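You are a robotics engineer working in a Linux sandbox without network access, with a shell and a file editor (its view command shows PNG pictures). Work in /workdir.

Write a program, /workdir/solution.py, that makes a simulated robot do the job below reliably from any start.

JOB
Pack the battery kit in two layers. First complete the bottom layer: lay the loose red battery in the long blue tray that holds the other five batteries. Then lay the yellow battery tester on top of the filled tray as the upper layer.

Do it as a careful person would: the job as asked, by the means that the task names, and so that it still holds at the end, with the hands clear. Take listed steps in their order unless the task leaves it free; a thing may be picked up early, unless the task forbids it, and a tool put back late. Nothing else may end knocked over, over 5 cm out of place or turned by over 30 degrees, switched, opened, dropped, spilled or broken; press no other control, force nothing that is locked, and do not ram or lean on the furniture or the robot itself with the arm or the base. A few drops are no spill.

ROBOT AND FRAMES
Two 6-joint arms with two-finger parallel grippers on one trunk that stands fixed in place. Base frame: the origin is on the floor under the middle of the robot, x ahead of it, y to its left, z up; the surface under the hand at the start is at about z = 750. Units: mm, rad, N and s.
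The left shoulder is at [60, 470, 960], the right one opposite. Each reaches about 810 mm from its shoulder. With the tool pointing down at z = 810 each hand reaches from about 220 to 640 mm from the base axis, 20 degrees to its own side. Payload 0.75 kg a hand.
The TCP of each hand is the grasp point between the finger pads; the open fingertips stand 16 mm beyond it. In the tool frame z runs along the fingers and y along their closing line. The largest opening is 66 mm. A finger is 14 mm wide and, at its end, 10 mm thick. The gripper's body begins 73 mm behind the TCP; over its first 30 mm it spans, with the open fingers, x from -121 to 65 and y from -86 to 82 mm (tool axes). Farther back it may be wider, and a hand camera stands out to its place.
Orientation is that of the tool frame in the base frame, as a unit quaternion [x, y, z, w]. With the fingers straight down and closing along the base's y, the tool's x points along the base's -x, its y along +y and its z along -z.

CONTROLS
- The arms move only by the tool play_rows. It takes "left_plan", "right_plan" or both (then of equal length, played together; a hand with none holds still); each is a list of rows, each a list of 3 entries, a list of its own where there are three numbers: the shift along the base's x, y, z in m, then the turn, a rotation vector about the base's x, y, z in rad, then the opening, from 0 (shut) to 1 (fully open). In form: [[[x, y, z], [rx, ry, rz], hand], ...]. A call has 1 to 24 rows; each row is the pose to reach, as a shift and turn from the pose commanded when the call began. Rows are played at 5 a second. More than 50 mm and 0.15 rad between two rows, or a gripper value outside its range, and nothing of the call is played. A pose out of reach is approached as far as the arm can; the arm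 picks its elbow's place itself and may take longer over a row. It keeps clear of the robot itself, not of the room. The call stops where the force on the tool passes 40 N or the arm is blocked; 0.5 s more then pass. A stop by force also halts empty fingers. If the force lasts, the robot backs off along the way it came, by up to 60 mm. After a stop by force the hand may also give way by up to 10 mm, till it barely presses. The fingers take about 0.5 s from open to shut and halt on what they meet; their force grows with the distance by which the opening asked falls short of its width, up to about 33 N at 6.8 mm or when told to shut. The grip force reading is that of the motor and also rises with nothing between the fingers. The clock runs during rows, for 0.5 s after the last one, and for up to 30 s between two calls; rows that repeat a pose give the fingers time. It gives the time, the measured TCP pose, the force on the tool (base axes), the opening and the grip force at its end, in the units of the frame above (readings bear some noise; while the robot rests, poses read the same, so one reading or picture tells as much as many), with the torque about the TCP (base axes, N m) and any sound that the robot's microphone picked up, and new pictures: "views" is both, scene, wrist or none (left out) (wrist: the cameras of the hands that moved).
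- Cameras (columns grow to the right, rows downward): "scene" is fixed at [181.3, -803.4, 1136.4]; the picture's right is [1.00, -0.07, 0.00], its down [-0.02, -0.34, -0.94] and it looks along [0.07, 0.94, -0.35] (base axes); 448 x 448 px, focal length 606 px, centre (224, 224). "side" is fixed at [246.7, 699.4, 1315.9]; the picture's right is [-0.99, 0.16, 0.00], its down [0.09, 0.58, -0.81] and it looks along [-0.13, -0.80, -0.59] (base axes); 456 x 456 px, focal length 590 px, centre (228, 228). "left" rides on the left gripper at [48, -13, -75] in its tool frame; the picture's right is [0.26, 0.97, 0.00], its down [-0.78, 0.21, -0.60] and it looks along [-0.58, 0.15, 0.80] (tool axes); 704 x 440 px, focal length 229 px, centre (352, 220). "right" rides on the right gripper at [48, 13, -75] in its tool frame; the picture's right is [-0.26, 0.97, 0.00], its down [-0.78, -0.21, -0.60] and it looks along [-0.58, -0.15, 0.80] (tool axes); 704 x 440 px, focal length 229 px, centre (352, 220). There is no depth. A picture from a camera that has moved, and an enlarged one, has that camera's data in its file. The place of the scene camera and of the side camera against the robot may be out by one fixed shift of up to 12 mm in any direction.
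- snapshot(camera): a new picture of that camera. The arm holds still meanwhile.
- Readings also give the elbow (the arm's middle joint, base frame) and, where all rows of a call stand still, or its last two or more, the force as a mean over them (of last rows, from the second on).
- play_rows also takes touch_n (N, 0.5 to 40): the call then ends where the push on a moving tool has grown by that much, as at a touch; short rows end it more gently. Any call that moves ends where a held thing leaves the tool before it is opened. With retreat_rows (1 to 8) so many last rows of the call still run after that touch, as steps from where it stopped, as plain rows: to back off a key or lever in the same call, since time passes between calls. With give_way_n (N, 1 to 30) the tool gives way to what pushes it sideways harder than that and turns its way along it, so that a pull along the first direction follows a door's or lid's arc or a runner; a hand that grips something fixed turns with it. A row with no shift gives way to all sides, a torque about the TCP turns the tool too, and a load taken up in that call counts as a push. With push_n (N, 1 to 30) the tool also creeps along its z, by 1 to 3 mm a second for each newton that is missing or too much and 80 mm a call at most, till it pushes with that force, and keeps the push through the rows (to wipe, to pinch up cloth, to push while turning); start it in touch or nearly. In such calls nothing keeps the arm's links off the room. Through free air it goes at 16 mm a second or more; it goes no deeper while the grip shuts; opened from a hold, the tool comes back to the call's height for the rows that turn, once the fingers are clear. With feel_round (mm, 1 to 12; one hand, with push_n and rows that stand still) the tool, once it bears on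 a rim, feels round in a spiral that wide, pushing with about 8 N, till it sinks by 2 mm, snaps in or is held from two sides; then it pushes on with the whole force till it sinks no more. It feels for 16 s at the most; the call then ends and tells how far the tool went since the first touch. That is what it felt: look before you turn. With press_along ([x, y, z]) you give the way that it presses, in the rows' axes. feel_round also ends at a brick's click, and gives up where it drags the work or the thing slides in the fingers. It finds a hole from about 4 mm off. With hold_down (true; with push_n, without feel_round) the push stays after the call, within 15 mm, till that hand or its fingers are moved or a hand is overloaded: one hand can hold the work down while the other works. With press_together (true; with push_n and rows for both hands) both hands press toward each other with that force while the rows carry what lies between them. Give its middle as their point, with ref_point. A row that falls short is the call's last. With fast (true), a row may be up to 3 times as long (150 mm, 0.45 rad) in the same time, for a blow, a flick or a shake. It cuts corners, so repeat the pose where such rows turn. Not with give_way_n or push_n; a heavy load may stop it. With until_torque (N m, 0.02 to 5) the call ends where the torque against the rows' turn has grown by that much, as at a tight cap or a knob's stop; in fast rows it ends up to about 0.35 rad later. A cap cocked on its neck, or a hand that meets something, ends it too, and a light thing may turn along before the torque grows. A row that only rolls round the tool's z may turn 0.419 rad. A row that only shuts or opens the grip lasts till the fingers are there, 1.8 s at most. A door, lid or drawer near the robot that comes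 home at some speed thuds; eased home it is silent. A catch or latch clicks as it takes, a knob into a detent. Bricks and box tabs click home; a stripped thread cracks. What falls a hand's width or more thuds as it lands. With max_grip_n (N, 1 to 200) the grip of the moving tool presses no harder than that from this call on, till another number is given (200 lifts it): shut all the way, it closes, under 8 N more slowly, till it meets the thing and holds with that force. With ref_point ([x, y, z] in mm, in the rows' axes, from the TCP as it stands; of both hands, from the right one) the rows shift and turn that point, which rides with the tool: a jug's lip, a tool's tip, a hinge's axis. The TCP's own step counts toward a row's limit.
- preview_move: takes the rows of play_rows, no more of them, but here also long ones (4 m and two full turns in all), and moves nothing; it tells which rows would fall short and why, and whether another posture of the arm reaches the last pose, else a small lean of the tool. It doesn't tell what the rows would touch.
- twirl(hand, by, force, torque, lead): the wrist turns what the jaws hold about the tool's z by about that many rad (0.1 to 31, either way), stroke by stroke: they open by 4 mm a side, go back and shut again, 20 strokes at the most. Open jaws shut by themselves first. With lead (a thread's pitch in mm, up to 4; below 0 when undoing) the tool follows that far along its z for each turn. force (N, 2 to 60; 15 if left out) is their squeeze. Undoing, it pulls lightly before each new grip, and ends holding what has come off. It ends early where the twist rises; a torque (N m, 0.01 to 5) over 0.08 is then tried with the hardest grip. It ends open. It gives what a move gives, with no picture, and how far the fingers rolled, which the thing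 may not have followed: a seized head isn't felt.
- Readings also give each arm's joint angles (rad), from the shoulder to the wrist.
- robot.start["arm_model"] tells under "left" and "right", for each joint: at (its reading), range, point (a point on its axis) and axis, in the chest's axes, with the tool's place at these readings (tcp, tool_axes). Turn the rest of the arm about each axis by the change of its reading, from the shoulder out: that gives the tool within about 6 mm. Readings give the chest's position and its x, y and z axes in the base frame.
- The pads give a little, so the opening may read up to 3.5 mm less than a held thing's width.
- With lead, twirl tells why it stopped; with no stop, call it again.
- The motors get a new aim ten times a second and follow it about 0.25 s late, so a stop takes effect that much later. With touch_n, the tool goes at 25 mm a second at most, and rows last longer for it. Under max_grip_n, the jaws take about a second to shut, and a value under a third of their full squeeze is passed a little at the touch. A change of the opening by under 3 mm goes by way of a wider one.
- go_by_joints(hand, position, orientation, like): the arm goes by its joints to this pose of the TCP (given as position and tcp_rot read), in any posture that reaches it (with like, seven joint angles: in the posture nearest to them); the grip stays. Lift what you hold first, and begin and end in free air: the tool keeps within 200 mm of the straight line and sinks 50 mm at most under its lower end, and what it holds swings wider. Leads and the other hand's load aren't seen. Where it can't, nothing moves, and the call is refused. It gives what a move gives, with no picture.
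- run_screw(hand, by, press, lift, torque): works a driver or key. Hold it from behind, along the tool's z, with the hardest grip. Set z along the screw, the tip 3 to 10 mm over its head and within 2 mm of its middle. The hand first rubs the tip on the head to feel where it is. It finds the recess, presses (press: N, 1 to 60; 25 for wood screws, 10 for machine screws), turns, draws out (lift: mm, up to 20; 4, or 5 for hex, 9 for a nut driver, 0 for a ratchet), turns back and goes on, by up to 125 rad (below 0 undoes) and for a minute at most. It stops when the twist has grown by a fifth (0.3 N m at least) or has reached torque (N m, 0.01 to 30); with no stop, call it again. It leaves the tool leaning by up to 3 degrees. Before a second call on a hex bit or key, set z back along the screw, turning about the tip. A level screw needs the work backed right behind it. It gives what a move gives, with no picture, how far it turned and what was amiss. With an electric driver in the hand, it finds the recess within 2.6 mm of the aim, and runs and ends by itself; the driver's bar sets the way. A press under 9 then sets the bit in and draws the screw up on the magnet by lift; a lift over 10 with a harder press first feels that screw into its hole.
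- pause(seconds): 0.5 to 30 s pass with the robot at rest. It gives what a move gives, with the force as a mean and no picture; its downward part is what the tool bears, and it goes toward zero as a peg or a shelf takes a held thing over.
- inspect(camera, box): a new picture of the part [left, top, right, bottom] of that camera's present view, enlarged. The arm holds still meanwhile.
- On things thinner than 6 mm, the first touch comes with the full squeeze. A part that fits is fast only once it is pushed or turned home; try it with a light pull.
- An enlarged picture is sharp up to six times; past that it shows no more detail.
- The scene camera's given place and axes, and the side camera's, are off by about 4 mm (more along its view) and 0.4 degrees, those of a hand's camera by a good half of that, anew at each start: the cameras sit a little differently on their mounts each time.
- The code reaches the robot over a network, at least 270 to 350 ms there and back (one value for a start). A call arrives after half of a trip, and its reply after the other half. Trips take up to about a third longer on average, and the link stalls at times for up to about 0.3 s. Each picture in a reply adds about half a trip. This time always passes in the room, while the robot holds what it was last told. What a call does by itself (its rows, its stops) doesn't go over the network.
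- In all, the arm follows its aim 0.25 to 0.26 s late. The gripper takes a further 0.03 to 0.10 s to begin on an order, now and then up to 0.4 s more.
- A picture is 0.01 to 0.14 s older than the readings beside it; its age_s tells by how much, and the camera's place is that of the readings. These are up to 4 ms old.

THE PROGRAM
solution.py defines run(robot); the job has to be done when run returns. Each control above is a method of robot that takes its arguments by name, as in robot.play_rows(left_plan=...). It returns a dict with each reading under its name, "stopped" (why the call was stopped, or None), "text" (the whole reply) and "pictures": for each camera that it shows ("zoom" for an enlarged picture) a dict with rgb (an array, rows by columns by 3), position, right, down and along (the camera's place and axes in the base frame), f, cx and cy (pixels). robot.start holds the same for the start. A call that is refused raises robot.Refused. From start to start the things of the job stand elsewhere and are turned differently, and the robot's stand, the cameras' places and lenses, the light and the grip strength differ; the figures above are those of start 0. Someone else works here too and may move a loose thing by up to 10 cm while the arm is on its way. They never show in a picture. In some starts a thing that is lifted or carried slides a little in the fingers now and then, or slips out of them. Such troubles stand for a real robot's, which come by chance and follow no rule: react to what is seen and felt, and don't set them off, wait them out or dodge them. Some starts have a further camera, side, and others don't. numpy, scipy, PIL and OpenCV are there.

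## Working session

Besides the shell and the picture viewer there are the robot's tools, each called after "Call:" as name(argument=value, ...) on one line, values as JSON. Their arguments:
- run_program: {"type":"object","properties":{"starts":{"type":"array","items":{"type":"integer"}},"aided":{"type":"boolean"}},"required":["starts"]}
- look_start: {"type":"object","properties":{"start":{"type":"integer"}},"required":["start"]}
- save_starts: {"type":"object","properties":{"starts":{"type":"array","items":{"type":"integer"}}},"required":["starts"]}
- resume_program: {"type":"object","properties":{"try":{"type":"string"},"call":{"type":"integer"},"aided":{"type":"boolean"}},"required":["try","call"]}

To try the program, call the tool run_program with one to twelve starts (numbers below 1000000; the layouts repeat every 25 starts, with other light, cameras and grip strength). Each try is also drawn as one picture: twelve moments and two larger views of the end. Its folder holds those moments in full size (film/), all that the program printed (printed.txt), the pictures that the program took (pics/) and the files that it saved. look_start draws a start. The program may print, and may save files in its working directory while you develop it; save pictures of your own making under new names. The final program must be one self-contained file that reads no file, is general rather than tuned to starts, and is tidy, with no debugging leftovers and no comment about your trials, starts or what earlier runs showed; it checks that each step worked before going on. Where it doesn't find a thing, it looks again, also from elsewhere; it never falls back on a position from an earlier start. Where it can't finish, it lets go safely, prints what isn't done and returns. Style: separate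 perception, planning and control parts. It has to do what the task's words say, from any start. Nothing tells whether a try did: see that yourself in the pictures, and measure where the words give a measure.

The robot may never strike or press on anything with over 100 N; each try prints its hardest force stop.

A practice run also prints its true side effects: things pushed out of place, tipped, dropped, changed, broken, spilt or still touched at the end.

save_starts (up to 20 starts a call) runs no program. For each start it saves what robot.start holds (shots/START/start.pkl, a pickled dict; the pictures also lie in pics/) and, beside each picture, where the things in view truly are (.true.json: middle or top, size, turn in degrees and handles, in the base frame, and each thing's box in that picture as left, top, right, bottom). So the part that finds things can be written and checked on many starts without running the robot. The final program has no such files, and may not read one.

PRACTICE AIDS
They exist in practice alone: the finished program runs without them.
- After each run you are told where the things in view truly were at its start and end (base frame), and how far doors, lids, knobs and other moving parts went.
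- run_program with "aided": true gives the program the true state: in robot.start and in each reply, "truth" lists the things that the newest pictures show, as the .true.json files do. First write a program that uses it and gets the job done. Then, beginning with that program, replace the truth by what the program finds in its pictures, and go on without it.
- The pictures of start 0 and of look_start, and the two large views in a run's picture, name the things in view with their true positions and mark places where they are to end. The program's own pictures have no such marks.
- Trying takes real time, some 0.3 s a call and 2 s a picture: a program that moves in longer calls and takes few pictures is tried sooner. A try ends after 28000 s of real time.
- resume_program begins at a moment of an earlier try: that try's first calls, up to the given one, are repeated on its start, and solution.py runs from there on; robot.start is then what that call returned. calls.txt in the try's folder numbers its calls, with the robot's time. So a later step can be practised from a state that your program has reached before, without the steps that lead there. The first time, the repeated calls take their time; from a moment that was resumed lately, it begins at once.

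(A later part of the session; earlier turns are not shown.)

```bash
cd /workdir; cat dev/calib.py; echo ------; cat dev/calib2.py; echo ------; cat dev/calib3.py; echo -----; cat dev/calib4.py; echo -----; cat dev/explib.py; echo ----; cat dev/mont.py
```

```text
import pickle,sys,json
from core import *
from mont import mont
from scipy.optimize import least_squares
np.set_printoptions(precision=2,suppress=True,linewidth=170)
def tray(p): return [('blue',1,[np.vstack([ring(-100+p['bi'],100-p['bi'],p['hw']-p['bi'],p['r'],p['zb']),ring(-100,100,p['hw'],p['r'],p['zs']),ring(-99,99,p['hw']-1,p['r']-1,20)])])]
def tester(p):
    hw=p['hw'];L=57.5
    body=[block(p['xh'],L,hw,p['r'],p['zb'],26.5,p['b']),block(-L+5,L-5,hw,p['r'],p['zb'],p['zs'],p['b']),block(-L,p['xe'],hw,p['r'],p['zb'],p['ze'],p['b'])]
    disp=ring(p['d0'],p['d1'],p['dw'],.05,p['dz'],2)
    a=np.arange(20)*np.pi/10
    but=np.vstack([np.c_[p['bx']+p['br']*np.cos(a),p['br']*np.sin(a),np.full(20,z)] for z in(26.5,p['bz'])])
    return [('yellow',1,body),('yellow',-1,[disp]),('yellow',-1,[but])]
def finger(p,w,s):
    P=[]
    for z,a,t,ao in((p['z'],p['a0'],p['t0'],p['o0']),(-25,p['a1'],p['t1'],p['o1'])):
        P+=[(a,0,z),(-a,0,z),(ao,t,z),(-ao,t,z)]
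    P=np.array(P,float);P[:,1]=s*(P[:,1]+w/2);return P
def measure(view,pose,groups,reach,hide=(),zmin=None):
    out=[]
    for gi,(col,pol,parts) in enumerate(groups):
        S=[hull_samples(view,pose,P,4) for P in parts]
        for pi,(i,j,w,n,uv,_) in enumerate(S):
            ok=(uv>3).all(1)&(uv<[view.w-4,view.h-4]).all(1)
            for k,o in enumerate(S):
                if k!=pi: ok&=~inside(o[5],uv,-.5)
            for h in hide: ok&=~inside(h,uv,6)
            if zmin is not None: ok&=(parts[pi][i,2]*(1-w)+parts[pi][j,2]*w)>zmin
            if not ok.any(): continue
            i,j,w,n,uv=i[ok],j[ok],w[ok],n[ok],uv[ok]
            d,st=find_edges(view,view.col[col],uv,n*pol,reach);ok=st>.3
            out.append((gi,pi,i[ok],j[ok],w[ok],n[ok],(uv+d[:,None]*n*pol)[ok]))
    return out
def resid(view,pose,groups,M):
    r=[]
    for gi,pi,i,j,w,n,e in M:
        P=groups[gi][2][pi];Q=P[i]*(1-w[:,None])+P[j]*w[:,None]
        r.append(((view.project(pose.apply(Q))[0]-e)*n).sum(1))
    return np.concatenate(r) if r else np.zeros(0)
def moved(pose,x): return Pose(pose.t+x[:3],turn(np.radians(x[3:6]))@pose.R)
def draw(view,pose,groups,M=None):
    im=view.rgb[...,::-1].clip(0,255).astype(np.uint8).copy()
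    for col,pol,parts in groups:
        for P in parts:
            h=hull_samples(view,pose,P,4)[5];cv2.polylines(im,[(h*16).astype(np.int32)],True,(0,255,0),1,cv2.LINE_AA,4)
    for m in M or []:
        for e in m[6]: cv2.circle(im,tuple((e*16).astype(int)),16,(255,0,255),-1,cv2.LINE_AA,4)
    return im
def joint(items,build,p,free,reaches,sig=(20,20,20,5,5,5),psig=2):
    p=dict(p);p0=dict(p);poses=[it['pose'] for it in items]
    for n_it,reach in enumerate(reaches):
        fr=free if reach<=6 else []
        Ms=[measure(it['view'],T,build(p,it),reach,it.get('hide',()),it.get('zmin')) for it,T in zip(items,poses)]
        def f(x):
            q=dict(p);q.update({k:p[k]+v for k,v in zip(fr,x)});r=[[(q[k]-p0[k])/psig for k in fr]];cache={}
            for k,(it,T,M) in enumerate(zip(items,poses,Ms)):
                T=moved(T,x[len(fr)+6*k:]);key=it.get('w')
                if key not in cache: cache[key]=build(q,it)
                e=resid(it['view'],T,cache[key],M);c=max(.7,reach/5)
                r.append(np.sign(e)*c*np.sqrt(np.log1p((e/c)**2))*it.get('wt',1))
                r.append(np.r_[T.t-it['pose'].t,np.degrees(rotvec(T.R@it['pose'].R.T))]/it.get('sig',sig))
            return np.concatenate(r)
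        sizes=[sum(len(m[2]) for m in M)+6 for M in Ms];N=len(fr)+sum(sizes)
        sp=np.zeros((N,len(fr)+6*len(items)),bool);sp[:,:len(fr)]=1;o=len(fr)
        for k,n in enumerate(sizes): sp[o:o+n,len(fr)+6*k:len(fr)+6*k+6]=1;o+=n
        from scipy.optimize._numdiff import approx_derivative,group_columns
        x=np.zeros(sp.shape[1]);grp=group_columns(sp)
        for _ in range(5):
            r=f(x);J=approx_derivative(f,x,method='2-point',abs_step=1e-4,sparsity=(sp,grp)).toarray()
            x=x-np.linalg.solve(J.T@J+1e-3*np.eye(len(x)),J.T@r)
        p.update({k:p[k]+v for k,v in zip(fr,x)});poses=[moved(T,x[len(fr)+6*k:]) for k,T in enumerate(poses)]
    return p,poses,Ms
def toolpose(r,h): return Pose(r[h+'_position'],Rotation.from_quat(r[h+'_tcp_rot']).as_matrix())
MOUNT={}
for h,s in(('left',-1),('right',1)):
    al=np.array([-.577,-.153*s,.802]);ri=np.array([-.256*s,.9667,0]);MOUNT[h]=Pose((47.7,12.8*s,-75.3),Rotation.from_matrix(np.c_[ri,np.cross(al,ri),al]).as_matrix())
FP=dict(z=16,a0=6,t0=1.5,o0=6,a1=15,t1=22,o1=15)
if __name__=='__main__':
    log=pickle.load(open('../runs/003_start5/log.pkl','rb'))
    items=[]
    for s in range(20):
        st=pickle.load(open(f'../shots/{s}/start.pkl','rb'))
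        for h in('left','right'):
            v=View(st['pictures'][h]);v.pose=MOUNT[h]
            items.append(dict(view=v,pose=Pose(),w=66.,zmin=-12,sig=(2,2,2,.2,.2,.2),name=(s,h),wt=.5))
    for k,w in((7,65.9),(9,40.2),(11,20.2)):
        v=View(log[k][1]['pictures']['zoom']);v.pose=MOUNT['right'];items.append(dict(view=v,pose=Pose(),w=w,zmin=-12,sig=(4,4,4,.2,.2,.2),name=('z',w)))
    b=lambda p,it:[('dark',1,[finger(p,it['w'],s)]) for s in(-1,1)]
    p,poses,Ms=joint(items,b,FP,['a0','t0','o0','a1','t1','o1','z'],[12,10,6,6,6,6,4,4,3,3],psig=10)
    print({k:round(float(v),2) for k,v in p.items()})
    T=np.array([np.r_[T.t,np.degrees(rotvec(T.R))] for T in poses]);print(T[:40:2].mean(0),T[1:40:2].mean(0),T[:40].std(0));print(T[10:12]);print(T[-3:])
    print([round(float(np.median(abs(resid(it['view'],T,b(p,it),M)))),2) for it,T,M in zip(items,poses,Ms)])
    ims=[draw(it['view'],T,b(p,it),M) for it,T,M in zip(items,poses,Ms)]
    cv2.imwrite('../pics/a.png',mont([cv2.resize(ims[k][100:320,176:528],None,fx=2,fy=2) for k in(0,7)]+[ims[-3],ims[-1]],2))
------
from calib import *
import glob
def truth(s):
    th={}
    for f in glob.glob(f'../shots/{s%25}/pics/*.true.json'):
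        for t in json.load(open(f))['things']:
            if 'size' in t and 'centre' in t:
                c=t['centre'];a=np.radians(t['yaw'])
                if t['name']=='battery tray': th['tray']=flat(c[0],c[1],a)
                if t['name']=='battery tester': th['tester']=flat(c[0],c[1],a-np.pi/2)
                if t['name']=='rechargeable battery' and c[2]<759: th['battery']=flat(c[0],c[1],a+np.pi/2,757)
    return th
def loadpic(path):
    j=json.load(open(path+'.json'));j['rgb']=cv2.imread(path+'.png')[...,::-1];return j
def hides(v,h,w=66):
    T=v.pose@MOUNT[h].inv();out=[]
    for s in(-1,1):
        P=np.array([(7,0,18),(-7,0,18),(7,2,18),(-7,2,18),(20,0,-50),(-12,0,-50),(20,35,-50),(-12,35,-50)],float);P[:,1]=s*(P[:,1]+w/2)
        out.append(hull_samples(v,T,P,10)[5])
    return out
def centre_init(v,T,col,groups):
    P=np.vstack(groups[0][2]);uv=v.project(T.apply(P))[0];m=np.zeros((v.h,v.w),np.uint8);cv2.fillConvexPoly(m,cv2.convexHull(uv.astype(np.int32)),1)
    F=cv2.copyMakeBorder(v.col[col]-.5,70,70,70,70,cv2.BORDER_CONSTANT,value=0)
    r=cv2.matchTemplate(F,m.astype(np.float32),cv2.TM_CCORR);y,x=np.unravel_index(r.argmax(),r.shape)
    z=v.project(T.t)[1];return Pose(T.t+v.pose.R@np.array([x-70,y-70,0])*z/v.f,T.R)
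TP=dict(hw=42.5,r=9,bi=2,zb=0.5,zs=19)
SP=dict(hw=25,xh=13,r=2,zb=6,b=1,zs=21,xe=-48,ze=26,d0=17.5,d1=31,dw=18,dz=27,bx=42.5,br=7.5,bz=30)
if __name__=='__main__':
  log=pickle.load(open('../runs/003_start5/log.pkl','rb'))
  for name,col,build,P,free,ks,k0 in(('tray','blue',tray,TP,['hw','r','bi','zb','zs'],[1,3,15,16,17,18,24,25,26],['055','058','061']),('tester','yellow',tester,SP,list(SP),[0,19,20,21,22,23],['067','070','073'])):
    items=[]
    src=[(5,log[k][0],log[k][1]['pictures']['zoom']) for k in ks]+[(0,name[:3],loadpic(f'../runs/002_start0/pics/{k}_zoom')) for k in k0]
    for s,tag,pic in src:
        v=View(pic);T=truth(s)[name];h=None if tag.startswith(('scene','side')) else 'right' if tag.startswith('tra') else 'left'
        items.append(dict(view=v,true=T,pose=centre_init(v,T,col,build(P)),hide=hides(v,h) if h else (),tag=tag,h=h,sig=(20,20,20,5,5,5) if h else (20,20,20,.3,.3,2)))
    p,poses,Ms=joint(items,lambda p,it:build(p),P,free,[20,20,15,10,8,6,6,5,4,4,3,3])
    print({k:round(float(v),2) for k,v in p.items()})
    for it,T,M in zip(items,poses,Ms):
        E=it['true']@T.inv();v=it['view'];s=''
        if it['h']: tool=v.pose@MOUNT[it['h']].inv();s=f'tcp {tool.t} err {(E@tool).t-tool.t}'
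        print(it['tag'],'obj',T.t-it['true'].t,'rot',np.degrees(rotvec(E.R)),s,round(float(np.median(abs(resid(v,T,build(p),M)))),2))
    ims=[draw(it['view'],T,build(p),M) for it,T,M in zip(items,poses,Ms)]
    cv2.imwrite(f'../pics/{name}.png',mont([ims[k] for k in((0,3,8,10) if name=='tray' else (0,3,4,8))],2))
------
from calib2 import *
def finger2(p,w,s):
    P=np.array([(p['n0'],0,p['z']),(p['f0'],0,p['z']),(p['o0'],p['t0'],p['z']),(p['f0'],p['t0'],p['z']),(p['n1'],0,-25),(p['f1'],0,-25),(p['o1'],p['t1'],-25),(p['f1'],p['t1'],-25)],float)
    P[:,1]=s*(P[:,1]+w/2+p['gap']);return P
FP=dict(z=17,n0=7,f0=-3,o0=7,t0=1.,n1=16,f1=-6,o1=16,t1=19,gap=0)
items=[]
for s in range(20):
    st=pickle.load(open(f'../shots/{s}/start.pkl','rb'))
    for h in('left','right'):
        v=View(st['pictures'][h]);v.pose=MOUNT[h]
        items.append(dict(view=v,pose=Pose(),w=66.,zmin=-12,sig=(1.6,1.6,1.6,.1,.1,.1),name=(s,h),wt=.5))
logs={s:pickle.load(open(f'../runs/004_start{s}/log.pkl','rb')) for s in(3,9,12)}
for s,log in logs.items():
    for tag,h,r,last in log:
        if tag in('fing','batf'):
            v=View(r['pictures']['zoom']);v.pose=MOUNT[h];items.append(dict(view=v,pose=Pose(),w=last[h+'_grip_width'],zmin=-12,sig=(4,4,4,.1,.1,.1),name=(s,h,last[h+'_grip_width'])))
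b=lambda p,it:[('dark',1,[finger2(p,it['w'],s)]) for s in(-1,1)]
p,poses,Ms=joint(items,b,FP,[k for k in FP if k not in('n1','t1','gap')],[14,10,8,6,6,6,6,4,4,3,3],psig=10)
print({k:round(float(v),2) for k,v in p.items()})
T=np.array([np.r_[T.t,np.degrees(rotvec(T.R))] for T in poses]);print(T[:40:2].mean(0),T[1:40:2].mean(0),T[:40].std(0))
for it,Tt,t,M in zip(items,poses,T,Ms):
    if it['name'][0] in logs: print(it['name'],t,round(float(np.median(abs(resid(it['view'],Tt,b(p,it),M)))),2))
pickle.dump({it['name']:Tt.t for it,Tt in zip(items,poses)},open('mounts.pkl','wb'))
ims=[draw(it['view'],T,b(p,it),M) for it,T,M in zip(items,poses,Ms)]
held=[View(r['pictures']['zoom']).rgb[...,::-1].astype(np.uint8) for tag,h,r,last in logs[9] if tag in('touch','held','tray') and 'zoom' in r['pictures']]
cv2.imwrite('../pics/a.png',mont([ims[-4],ims[-5]]+held[:4],3))
-----
from calib2 import *
mounts=pickle.load(open('mounts.pkl','rb'))
def battery(p):
    r=p['r'];b=p['b']
    return [('red',1,[np.vstack([circ(-25.2,r-b),circ(-25.2+b,r),circ(12,r)])]),('red',1,[np.vstack([circ(p['xe'],r-b),circ(p['xe']-b,r)])])]
items=[]
def add(s,pic,tag,w,h='right'):
    v=View(pic);T=truth(s)['battery']
    hide=()
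    if h:
        tool=v.pose@MOUNT[h].inv();hide=hides(v,h,w)
        if (s,h) in mounts: v.pose=tool@Pose(-mounts[(s,h)])@MOUNT[h]
    if s in(3,9,12,0,5):
        best=None
        for fl in(0,np.pi):
            T2=centre_init(v,T@Pose((0,0,0),turn((0,0,fl))),'red',battery(BP));e=np.linalg.norm(T2.t-T.t)
            uv=v.project(T2.apply([[18,0,6]]))[0];dk=v.sample(v.rgb,uv[None]).sum()
            if best is None or dk<best[0]: best=(dk,T2)
    items.append(dict(view=v,true=T,pose=best[1],hide=hide,tag=(s,tag),tool=tool if h else None,sig=(20,20,20,3,3,5)))
BP=dict(r=7.1,b=.5,xe=24)
for s in(9,12):
    for tag,h,r,last in pickle.load(open(f'../runs/004_start{s}/log.pkl','rb')):
        if tag in('bat','batf','touch') and last[h+'_grip_width']>30: add(s,r['pictures']['zoom'],tag,last[h+'_grip_width'])
log=pickle.load(open('../runs/003_start5/log.pkl','rb'))
for k,w in((7,66),(9,40)): add(5,log[k][1]['pictures']['zoom'],'z',w)
for k in(2,4): add(5,log[k][1]['pictures']['zoom'],'fixed',0,None)
p,poses,Ms=joint(items,lambda p,it:battery(p),BP,['r','b','xe'],[20,15,10,8,6,6,5,4,4,3,3])
print({k:round(float(v),2) for k,v in p.items()})
for it,T,M in zip(items,poses,Ms):
    s=''
    if it['tool']: q=it['tool'].inv()@T;s=f"tcp z {it['tool'].t[2]:.1f} in tool {q.t} axis {q.R[:,0]}"
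    print(it['tag'],'obj',T.t-it['true'].t,s,round(float(np.median(abs(resid(it['view'],T,battery(p),M)))),2))
ims=[draw(it['view'],T,battery(p),M) for it,T,M in zip(items,poses,Ms)]
cv2.imwrite('../pics/a.png',mont([ims[k][:,100:604] for k in(1,3,11,13,-3)]+[ims[-1]],3))
# scale from the orange battery in the tray
TP.update({'hw': 42.6, 'r': 10.0, 'bi': 0.76, 'zb': 3.21, 'zs': 18.31})
for k,h in((16,'right'),(17,'right'),(25,'left'),(26,'left')):
    v=View(log[k][1]['pictures']['zoom']);T=truth(5)['tray']
    _,(T,),_=joint([dict(view=v,pose=centre_init(v,T,'blue',tray(TP)),hide=hides(v,h))],lambda p,it:tray(p),TP,[],[20,20,10,6,4,3,3])
    r,g,b=np.log(v.rgb+8).transpose(2,0,1);v.col['red']=ramp(r-g,.15,.35)
    B=T@flat(-26.7,2.8,np.radians(-17+90),11);out=[]
    for fl in(0,np.pi):
        B2=B@Pose((0,0,0),turn((0,0,fl)));bb=lambda q,it:battery(p)[:1]
        _,(F,),(M,)=joint([dict(view=v,pose=B2,sig=(5,5,5,.1,.1,3))],bb,p,[],[10,6,4,3,3]);out.append((T.inv()@F).t)
    print(k,out)
-----
import numpy as np, pickle
from scipy.spatial.transform import Rotation as Rot
np.set_printoptions(precision=1,suppress=True,linewidth=170)
DOWN=Rot.from_quat([0,1,0,0])
def ori(psi): return Rot.from_rotvec([0,0,psi])*DOWN
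class Arm:
    def __init__(s,robot,h):
        s.r=robot;s.h=h;s.last=robot.start;s.g=1.0
        s.cp=np.array(s.last[h+'_position']);s.cR=Rot.from_quat(s.last[h+'_tcp_rot'])
    @property
    def p(s): return np.array(s.last[s.h+'_position'])
    @property
    def R(s): return Rot.from_quat(s.last[s.h+'_tcp_rot'])
    def cmd(s,p,R=None,g=None,step=40,hold=0,tag='',**k):
        R=R or s.cR
        if g is not None: s.g=g
        d=np.array(p)-s.cp;w=(R*s.cR.inv()).as_rotvec()
        n=int(max(1,np.ceil(np.linalg.norm(d)/step),np.ceil(np.linalg.norm(w)/0.14)))
        rows=[[list(d*min(i,n)/n/1000),list(w*min(i,n)/n),s.g] for i in range(1,n+1+hold)]
        s.last=s.r.play_rows(**{s.h+'_plan':rows},**k)
        s.cp=np.array(p,float);s.cR=R
        print(tag,s.h,'t',s.last['time_s'],'cmd',s.cp,'err',s.p-s.cp,'rot',np.degrees((s.R*R.inv()).as_rotvec()),'F',s.last[s.h+'_ft_force'],'w',s.last[s.h+'_grip_width'],s.last['stopped'])
        return s.last
----
import pickle,sys,numpy as np,cv2
def mont(ims,cols):
    h=max(i.shape[0] for i in ims);w=max(i.shape[1] for i in ims)
    rows=(len(ims)+cols-1)//cols
    M=np.zeros((rows*h,cols*w,3),np.uint8)
    for k,i in enumerate(ims):
        M[k//cols*h:k//cols*h+i.shape[0],k%cols*w:k%cols*w+i.shape[1]]=i
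    return M
if __name__=='__main__':
  for cam,cols,n in (('scene',4,12),('left',3,9),('right',3,9),('side',4,12)):
    ims=[]
    for s in range(20):
        st=pickle.load(open(f'shots/{s}/start.pkl','rb'))
        if cam in st['pictures']:
            i=st['pictures'][cam]['rgb'][...,::-1].copy()
            cv2.putText(i,str(s),(5,25),0,0.9,(0,255,0),2); ims.append(i)
    for k in range(0,len(ims),n):
        cv2.imwrite(f'pics/m_{cam}_{k//n}.png',mont(ims[k:k+n],cols))
```

View /workdir/pics/a.png

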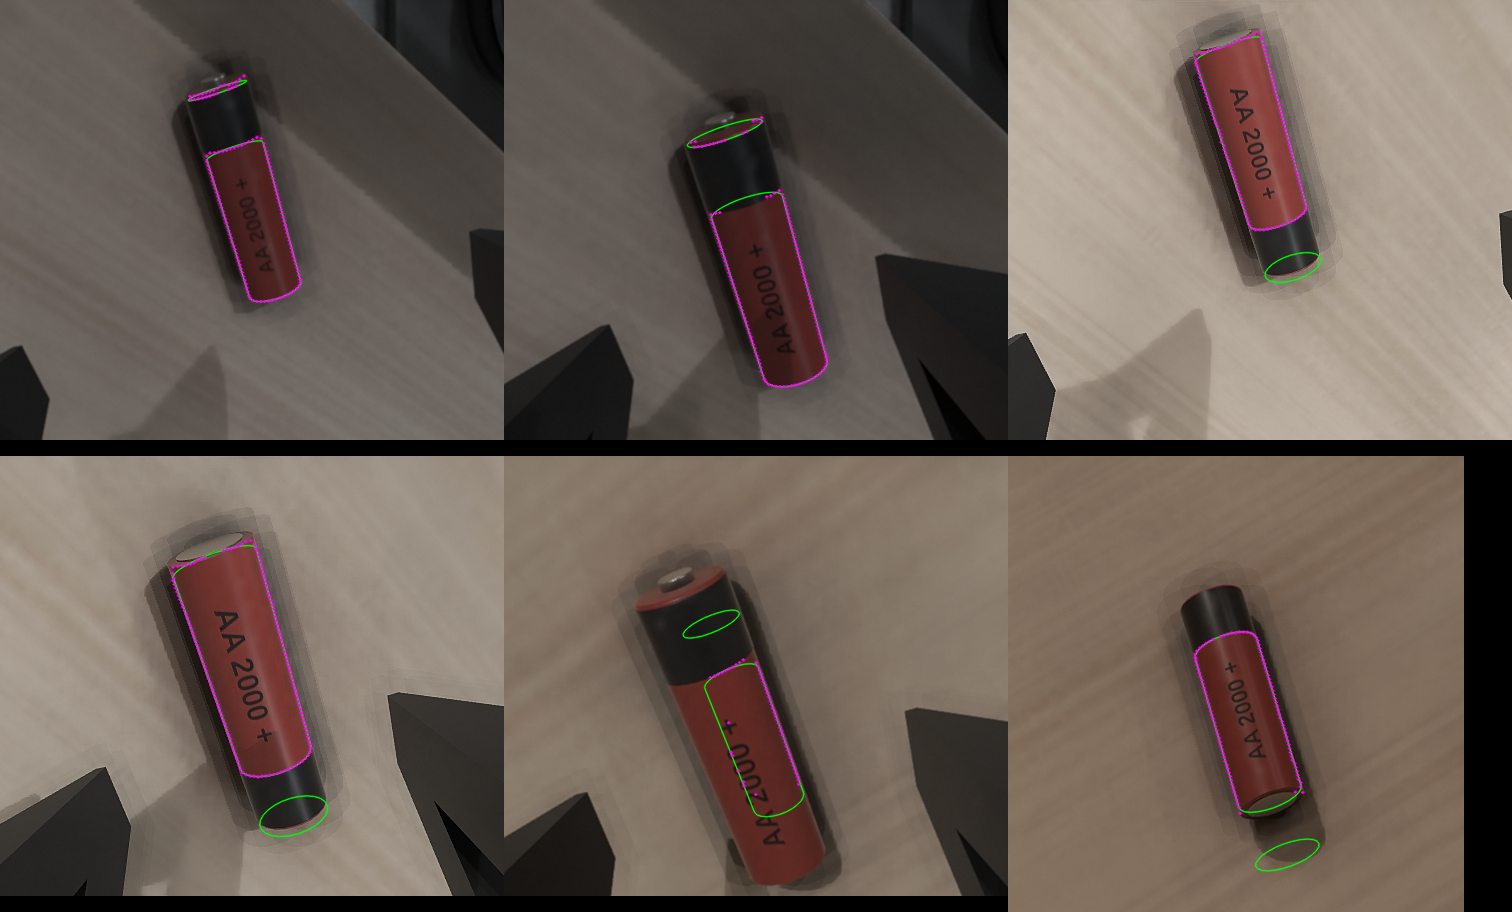

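View /workdir/pics/tray.png

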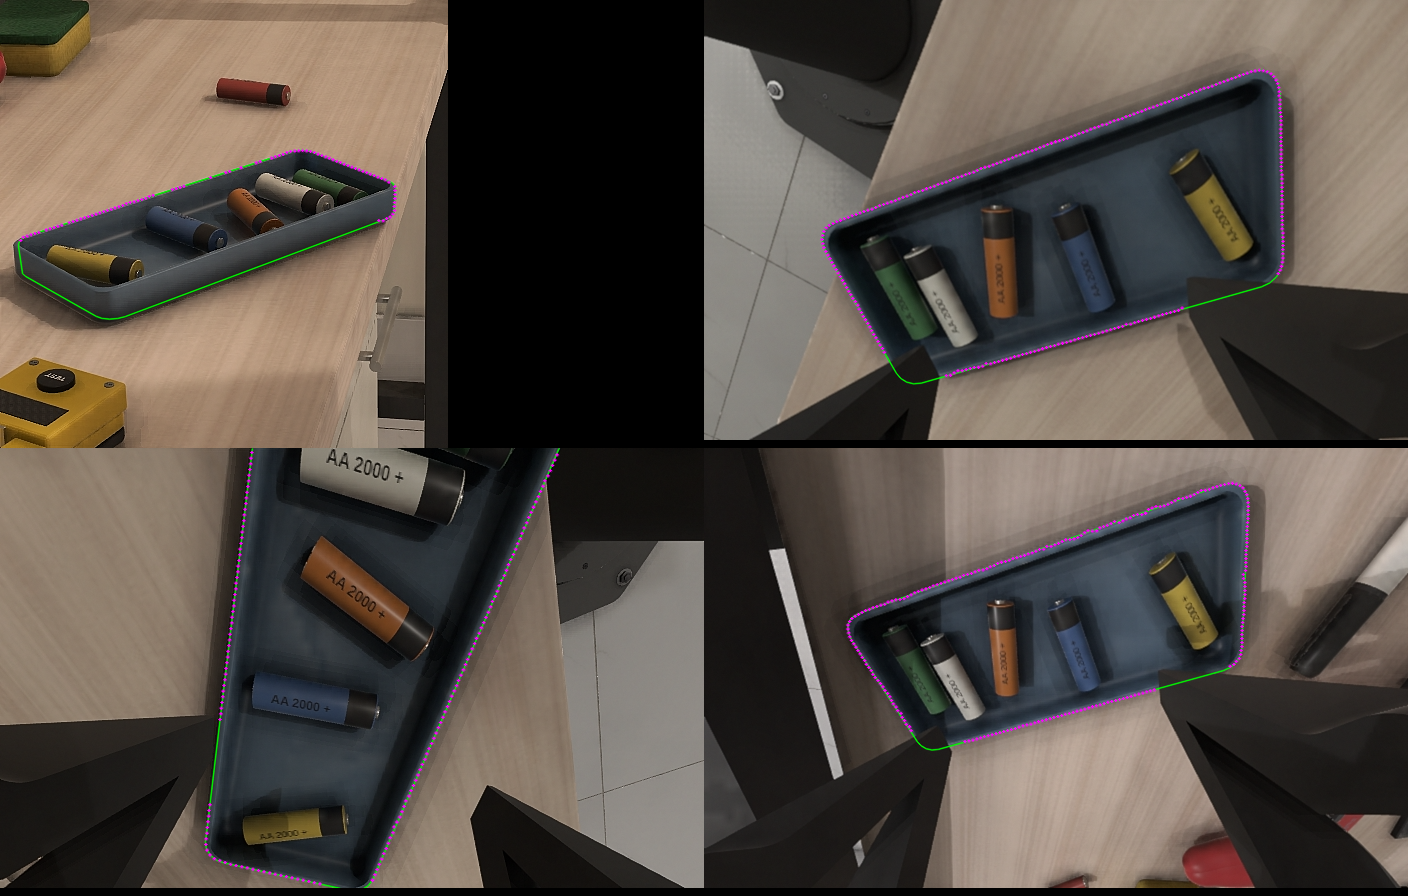

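View /workdir/pics/tester.png

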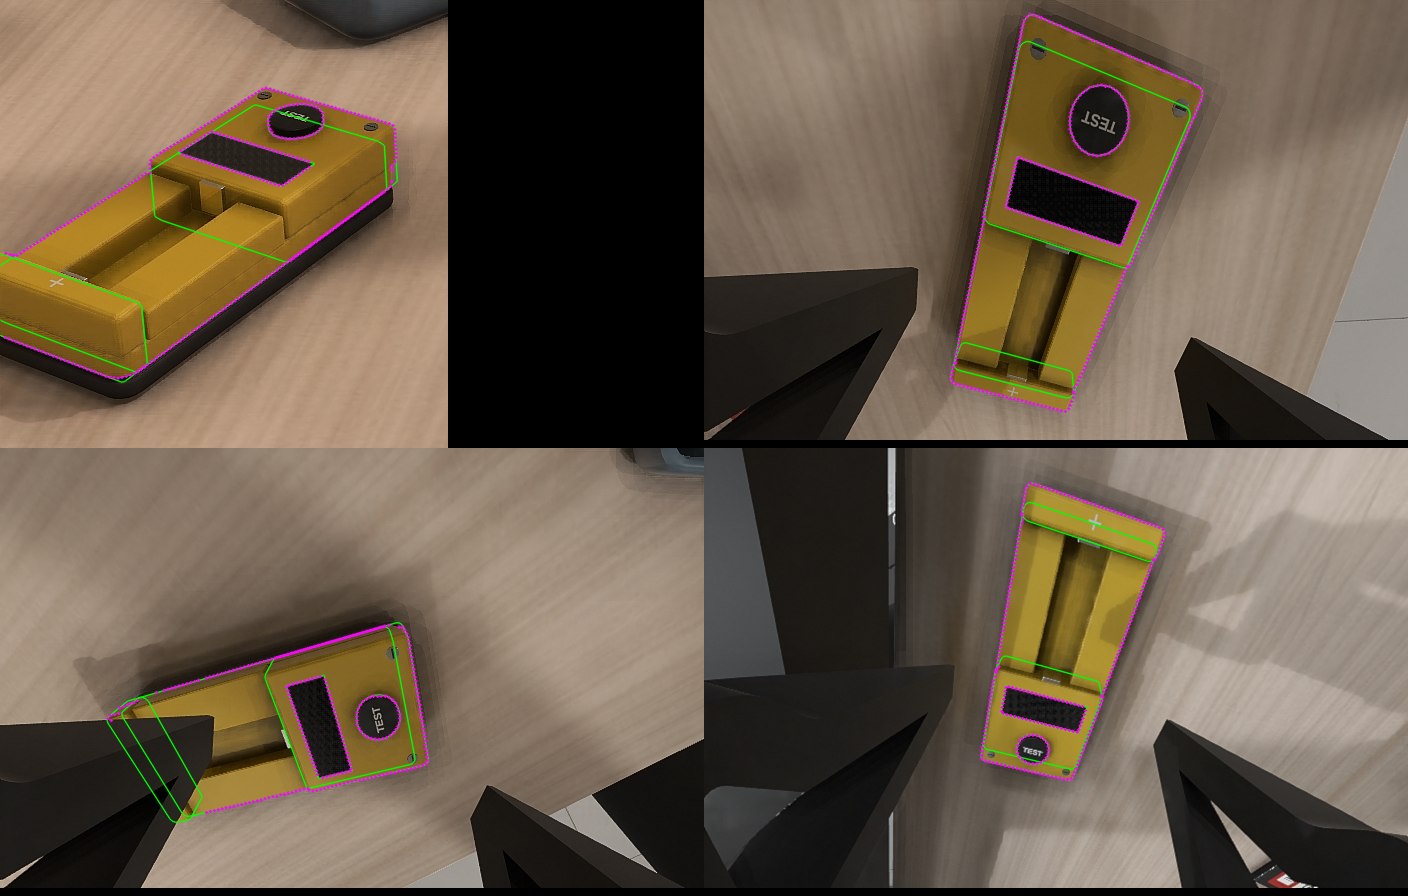

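```bash
cd /workdir; cat solution.py; python3 -c "
import pickle
st=pickle.load(open('shots/0/start.pkl','rb'))
print(st['arm_model']); print([k for k in st]); print(st['text'] if 'text' in st else '')
"; cat shots/0/pics/*scene*.true.json | head -c 2500
```

```text
import numpy as np, pickle
from scipy.spatial.transform import Rotation as Rot
np.set_printoptions(precision=1,suppress=True,linewidth=170)
DOWN=Rot.from_quat([0,1,0,0])
def ori(psi): return Rot.from_rotvec([0,0,psi])*DOWN
class Arm:
    def __init__(s,robot,h):
        s.r=robot;s.h=h;s.last=robot.start;s.g=1.0
        s.cp=np.array(s.last[h+'_position']);s.cR=Rot.from_quat(s.last[h+'_tcp_rot'])
    @property
    def p(s): return np.array(s.last[s.h+'_position'])
    @property
    def R(s): return Rot.from_quat(s.last[s.h+'_tcp_rot'])
    def cmd(s,p,R=None,g=None,step=40,hold=0,tag='',**k):
        R=R or s.cR
        if g is not None: s.g=g
        d=np.array(p)-s.cp;w=(R*s.cR.inv()).as_rotvec()
        n=int(max(1,np.ceil(np.linalg.norm(d)/step),np.ceil(np.linalg.norm(w)/0.14)))
        rows=[[list(d*min(i,n)/n/1000),list(w*min(i,n)/n),s.g] for i in range(1,n+1+hold)]
        s.last=s.r.play_rows(**{s.h+'_plan':rows},**k)
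        s.cp=np.array(p,float);s.cR=R
        print(tag,s.h,'t',s.last['time_s'],'cmd',s.cp,'err',s.p-s.cp,'rot',np.degrees((s.R*R.inv()).as_rotvec()),'F',s.last[s.h+'_ft_force'],'w',s.last[s.h+'_grip_width'],s.last['stopped'])
        return s.last
def run(robot):
    R=Arm(robot,'right');L=Arm(robot,'left')
    L.cmd([330,330,950])
    def ok(A,ps,Rr,g):
        try: r=robot.preview_move(**{A.h+'_plan':[[list((np.array(p)-A.cp)/1000),list((Rr*A.cR.inv()).as_rotvec()),g] for p in ps]})
        except robot.Refused as e: print(e);return False
        return 'every row' in r['text']
    for psi in(0,1.57,.8,2.6):
      for g in(1,.55):
        R.cmd([330,-170,900],ori(psi),g=g,hold=3)
        out=[]
        for z in(765,780,800,820,840,860):
            lo,hi=120,312
            for k in range(6):
                m=(lo+hi)/2
                if ok(R,[[330,-170,z],[m,-170,z]],ori(psi),g): hi=m
                else: lo=m
            out.append((z,hi))
        print('MAP',psi,g,out)
{'left': {'at': [0.94021, 0.46932, 0.0, 1.20759, 0.0014, 1.47952, 0.93846], 'range': [[-3.05433, 3.05433], [-1.81514, 1.22173], [0.0, 0.0], [0.03491, 3.10669], [-3.05433, 3.05433], [-1.8326, 2.19911], [-3.05433, 3.05433]], 'point': [[60.0, 470.0, -48.0], [60.0, 470.0, 0.0], [60.0, 470.0, 0.0], [171.3, 317.5, 240.6], [288.6, 156.9, 219.5], [347.2, 76.6, 208.9], [346.1, 77.7, 104.1]], 'axis': [[0.0, 0.0, -1.0], [0.8077, 0.5896, 0.0], [0.0, 0.0, 0.0], [0.8077, 0.5896, 0.0], [-0.5863, 0.8032, 0.1059], [0.8076, 0.5897, -0.0014], [0.0099, -0.0112, 0.9999]], 'slides': [False, False, False, False, False, False, False], 'tcp': [345.3, 78.8, 9.1], 'tool_axes': [[-1.0, 0.0009, 0.0091], [0.001, 0.9999, 0.0112], [-0.0091, 0.0112, -0.9999]]}, 'right': {'at': [0.70337, 0.11065, 0.0, 1.49243, 0.00122, 1.5502, 0.70162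], 'range': [[-3.05433, 3.05433], [-1.81514, 1.22173], [0.0, 0.0], [0.03491, 3.10669], [-3.05433, 3.05433], [-1.8326, 2.19911], [-3.05433, 3.05433]], 'point': [[60.0, -470.0, -48.1], [60.0, -470.0, 0.0], [60.0, -470.0, 0.0], [130.4, -410.3, 291.6], [282.8, -281.0, 285.1], [359.1, -216.3, 281.9], [358.0, -217.0, 177.2]], 'axis': [[0.0, 0.0, 1.0], [-0.6468, 0.7626, 0.0], [0.0, 0.0, 0.0], [-0.6468, 0.7626, 0.0], [0.7622, 0.6465, -0.0323], [-0.6468, 0.7627, 0.0013], [-0.0097, -0.0066, -0.9999]], 'slides': [False, False, False, False, False, False, False], 'tcp': [357.2, -217.7, 82.2], 'tool_axes': [[-1.0, -0.0009, 0.0089], [-0.001, 1.0, -0.0066], [-0.0089, -0.0066, -0.9999]]}}
['stopped', 'text', 'time_s', 'left_position', 'left_tcp_rot', 'left_ft_force', 'left_ft_torque', 'left_grip_width', 'left_gripper_force', 'left_joint angles', 'left_elbow', 'right_position', 'right_tcp_rot', 'right_ft_force', 'right_ft_torque', 'right_grip_width', 'right_gripper_force', 'right_joint angles', 'right_elbow', 'chest position', 'chest axes', 'pictures', 'arm_model']
time_s: 0.0
left_position: [345.4, 78.6, 969.1]
left_tcp_rot: [0.001, 1.0, 0.005, -0.004]
left_ft_force: [-0.2, -0.4, 0.3]
left_ft_torque: [0.02, 0.05, 0.0]
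left_grip_width: 66.0
left_gripper_force: 0.0
left_joint angles: [0.941, 0.469, 0.0, 1.208, 0.002, 1.48, 0.939]
left_elbow: [173.7, 316.6, 1201.5]
right_position: [357.1, -217.6, 1042.1]
right_tcp_rot: [0.0, 1.0, -0.003, -0.005]
right_ft_force: [-0.8, 0.0, -1.0]
right_ft_torque: [0.03, -0.01, 0.0]
right_grip_width: 66.0
right_gripper_force: 0.1
right_joint angles: [0.703, 0.11, 0.0, 1.492, 0.002, 1.55, 0.702]
right_elbow: [127.6, -409.5, 1251.9]
chest position: [-0.0, -0.1, 960.1]
chest axes: [[1.0, -0.0002, 0.0], [0.0002, 1.0, 0.0], [0.0, 0.0, 1.0]]
{"time_s": 0.0, "things": [{"name": "rechargeable battery", "centre": [360.0, -300.0, 757.0], "size": [14.0, 50.0, 14.0], "yaw": 130.0, "tilt": 0, "foot_top_z": [750.0, 764.0], "box": [335, 385, 374, 418]}, {"name": "battery tray", "top": [309.0, -61.0, 753.0], "size": [188.0, 74.0], "yaw": 26.0}, {"name": "battery tester", "centre": [249.0, 235.0, 763.0], "size": [50.0, 115.0, 27.0], "yaw": 1.0, "tilt": 0, "foot_top_z": [750.0, 777.0], "box": [200, 204, 232, 239]}, {"name": "battery tray", "centre": [309.0, -61.0, 760.0], "size": [200.0, 85.0, 20.0], "yaw": 26.0, "tilt": 0, "foot_top_z": [750.0, 770.0], "box": [195, 264, 345, 329]}, {"name": "rechargeable battery", "centre": [375.0, -31.0, 761.0], "size": [14.0, 50.0, 14.0], "yaw": 50.0, "tilt": 0, "foot_top_z": [754.0, 768.0], "box": [297, 274, 332, 290]}, {"name": "battery tester button", "centre": [250.0, 193.0, 778.0], "handles": [[250.0, 193.0, 780.0]], "moves": "slides", "axis": [0.0, 0.0, -1.0], "now": -0.0, "shut_open": [0.0, 2.0], "box": [213, 219, 222, 223]}, {"name": "rechargeable battery", "centre": [323.0, -62.0, 761.0], "size": [14.0, 50.0, 14.0], "yaw": 32.0, "tilt": 0, "foot_top_z": [754.0, 768.0], "box": [266, 283, 296, 301]}, {"name": "marker pen", "centre":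 [475.0, 10.0, 759.0], "size": [135.0, 20.0, 18.0], "yaw": -102.0, "tilt": 0, "foot_top_z": [750.0, 768.0], "box": [365, 249, 383, 295]}, {"name": "rechargeable battery", "centre": [283.0, -70.0, 761.0], "size": [14.0, 50.0, 14.0], "yaw": 9.0, "tilt": 0, "foot_top_z": [754.0, 768.0], "box": [244, 285, 264, 309]}, {"name": "solid state drive", "centre": [500.0, 135.0, 753.0], "size": [70.0, 100.0, 7.0], "yaw": -104.0, "tilt": 0, "foot_top_z": [750.0, 757.0], "box": [335, 233, 397, 255]}, {"name": "duplicator power switch", "centre": [564.0, 51.0, 810.0], "handles": [[564.0, 51.0, 813.0]], "moves": "turns", "axis": [0.0, 1.0, 0.0], "pivot": [564.0, 51.0, 810.0], "now": -9.0, "shut_open": [-9.0, 9.0], "box": [416, 225, 433, 231]}, {"name": "rechargeable battery", "centre": [256.0, -91.0, 761.0], "size": [14.0, 50.0, 14.0], "yaw": 30.0, "tilt": 0, "foot_top_z": [754.0, 768.0], "box": [220, 294, 250, 314]}, {"name": "red game controller right stick", "centre": [521.0, -181.0, 801.0], "handles": [[521.0, -181.0, 802.0]], "moves": "turns", "axis": [0.0, 1.0, 0.0], "pivot": [518.0, -181.0, 785.0], "now": 0.0, "shut_open": [-22.0, 22.0]}, {"name": "rechargeable battery", "centre": [235.0, -90.0, 761.0], "size": [14.0, 50.0, 14.0], "yaw": 28.0,
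```

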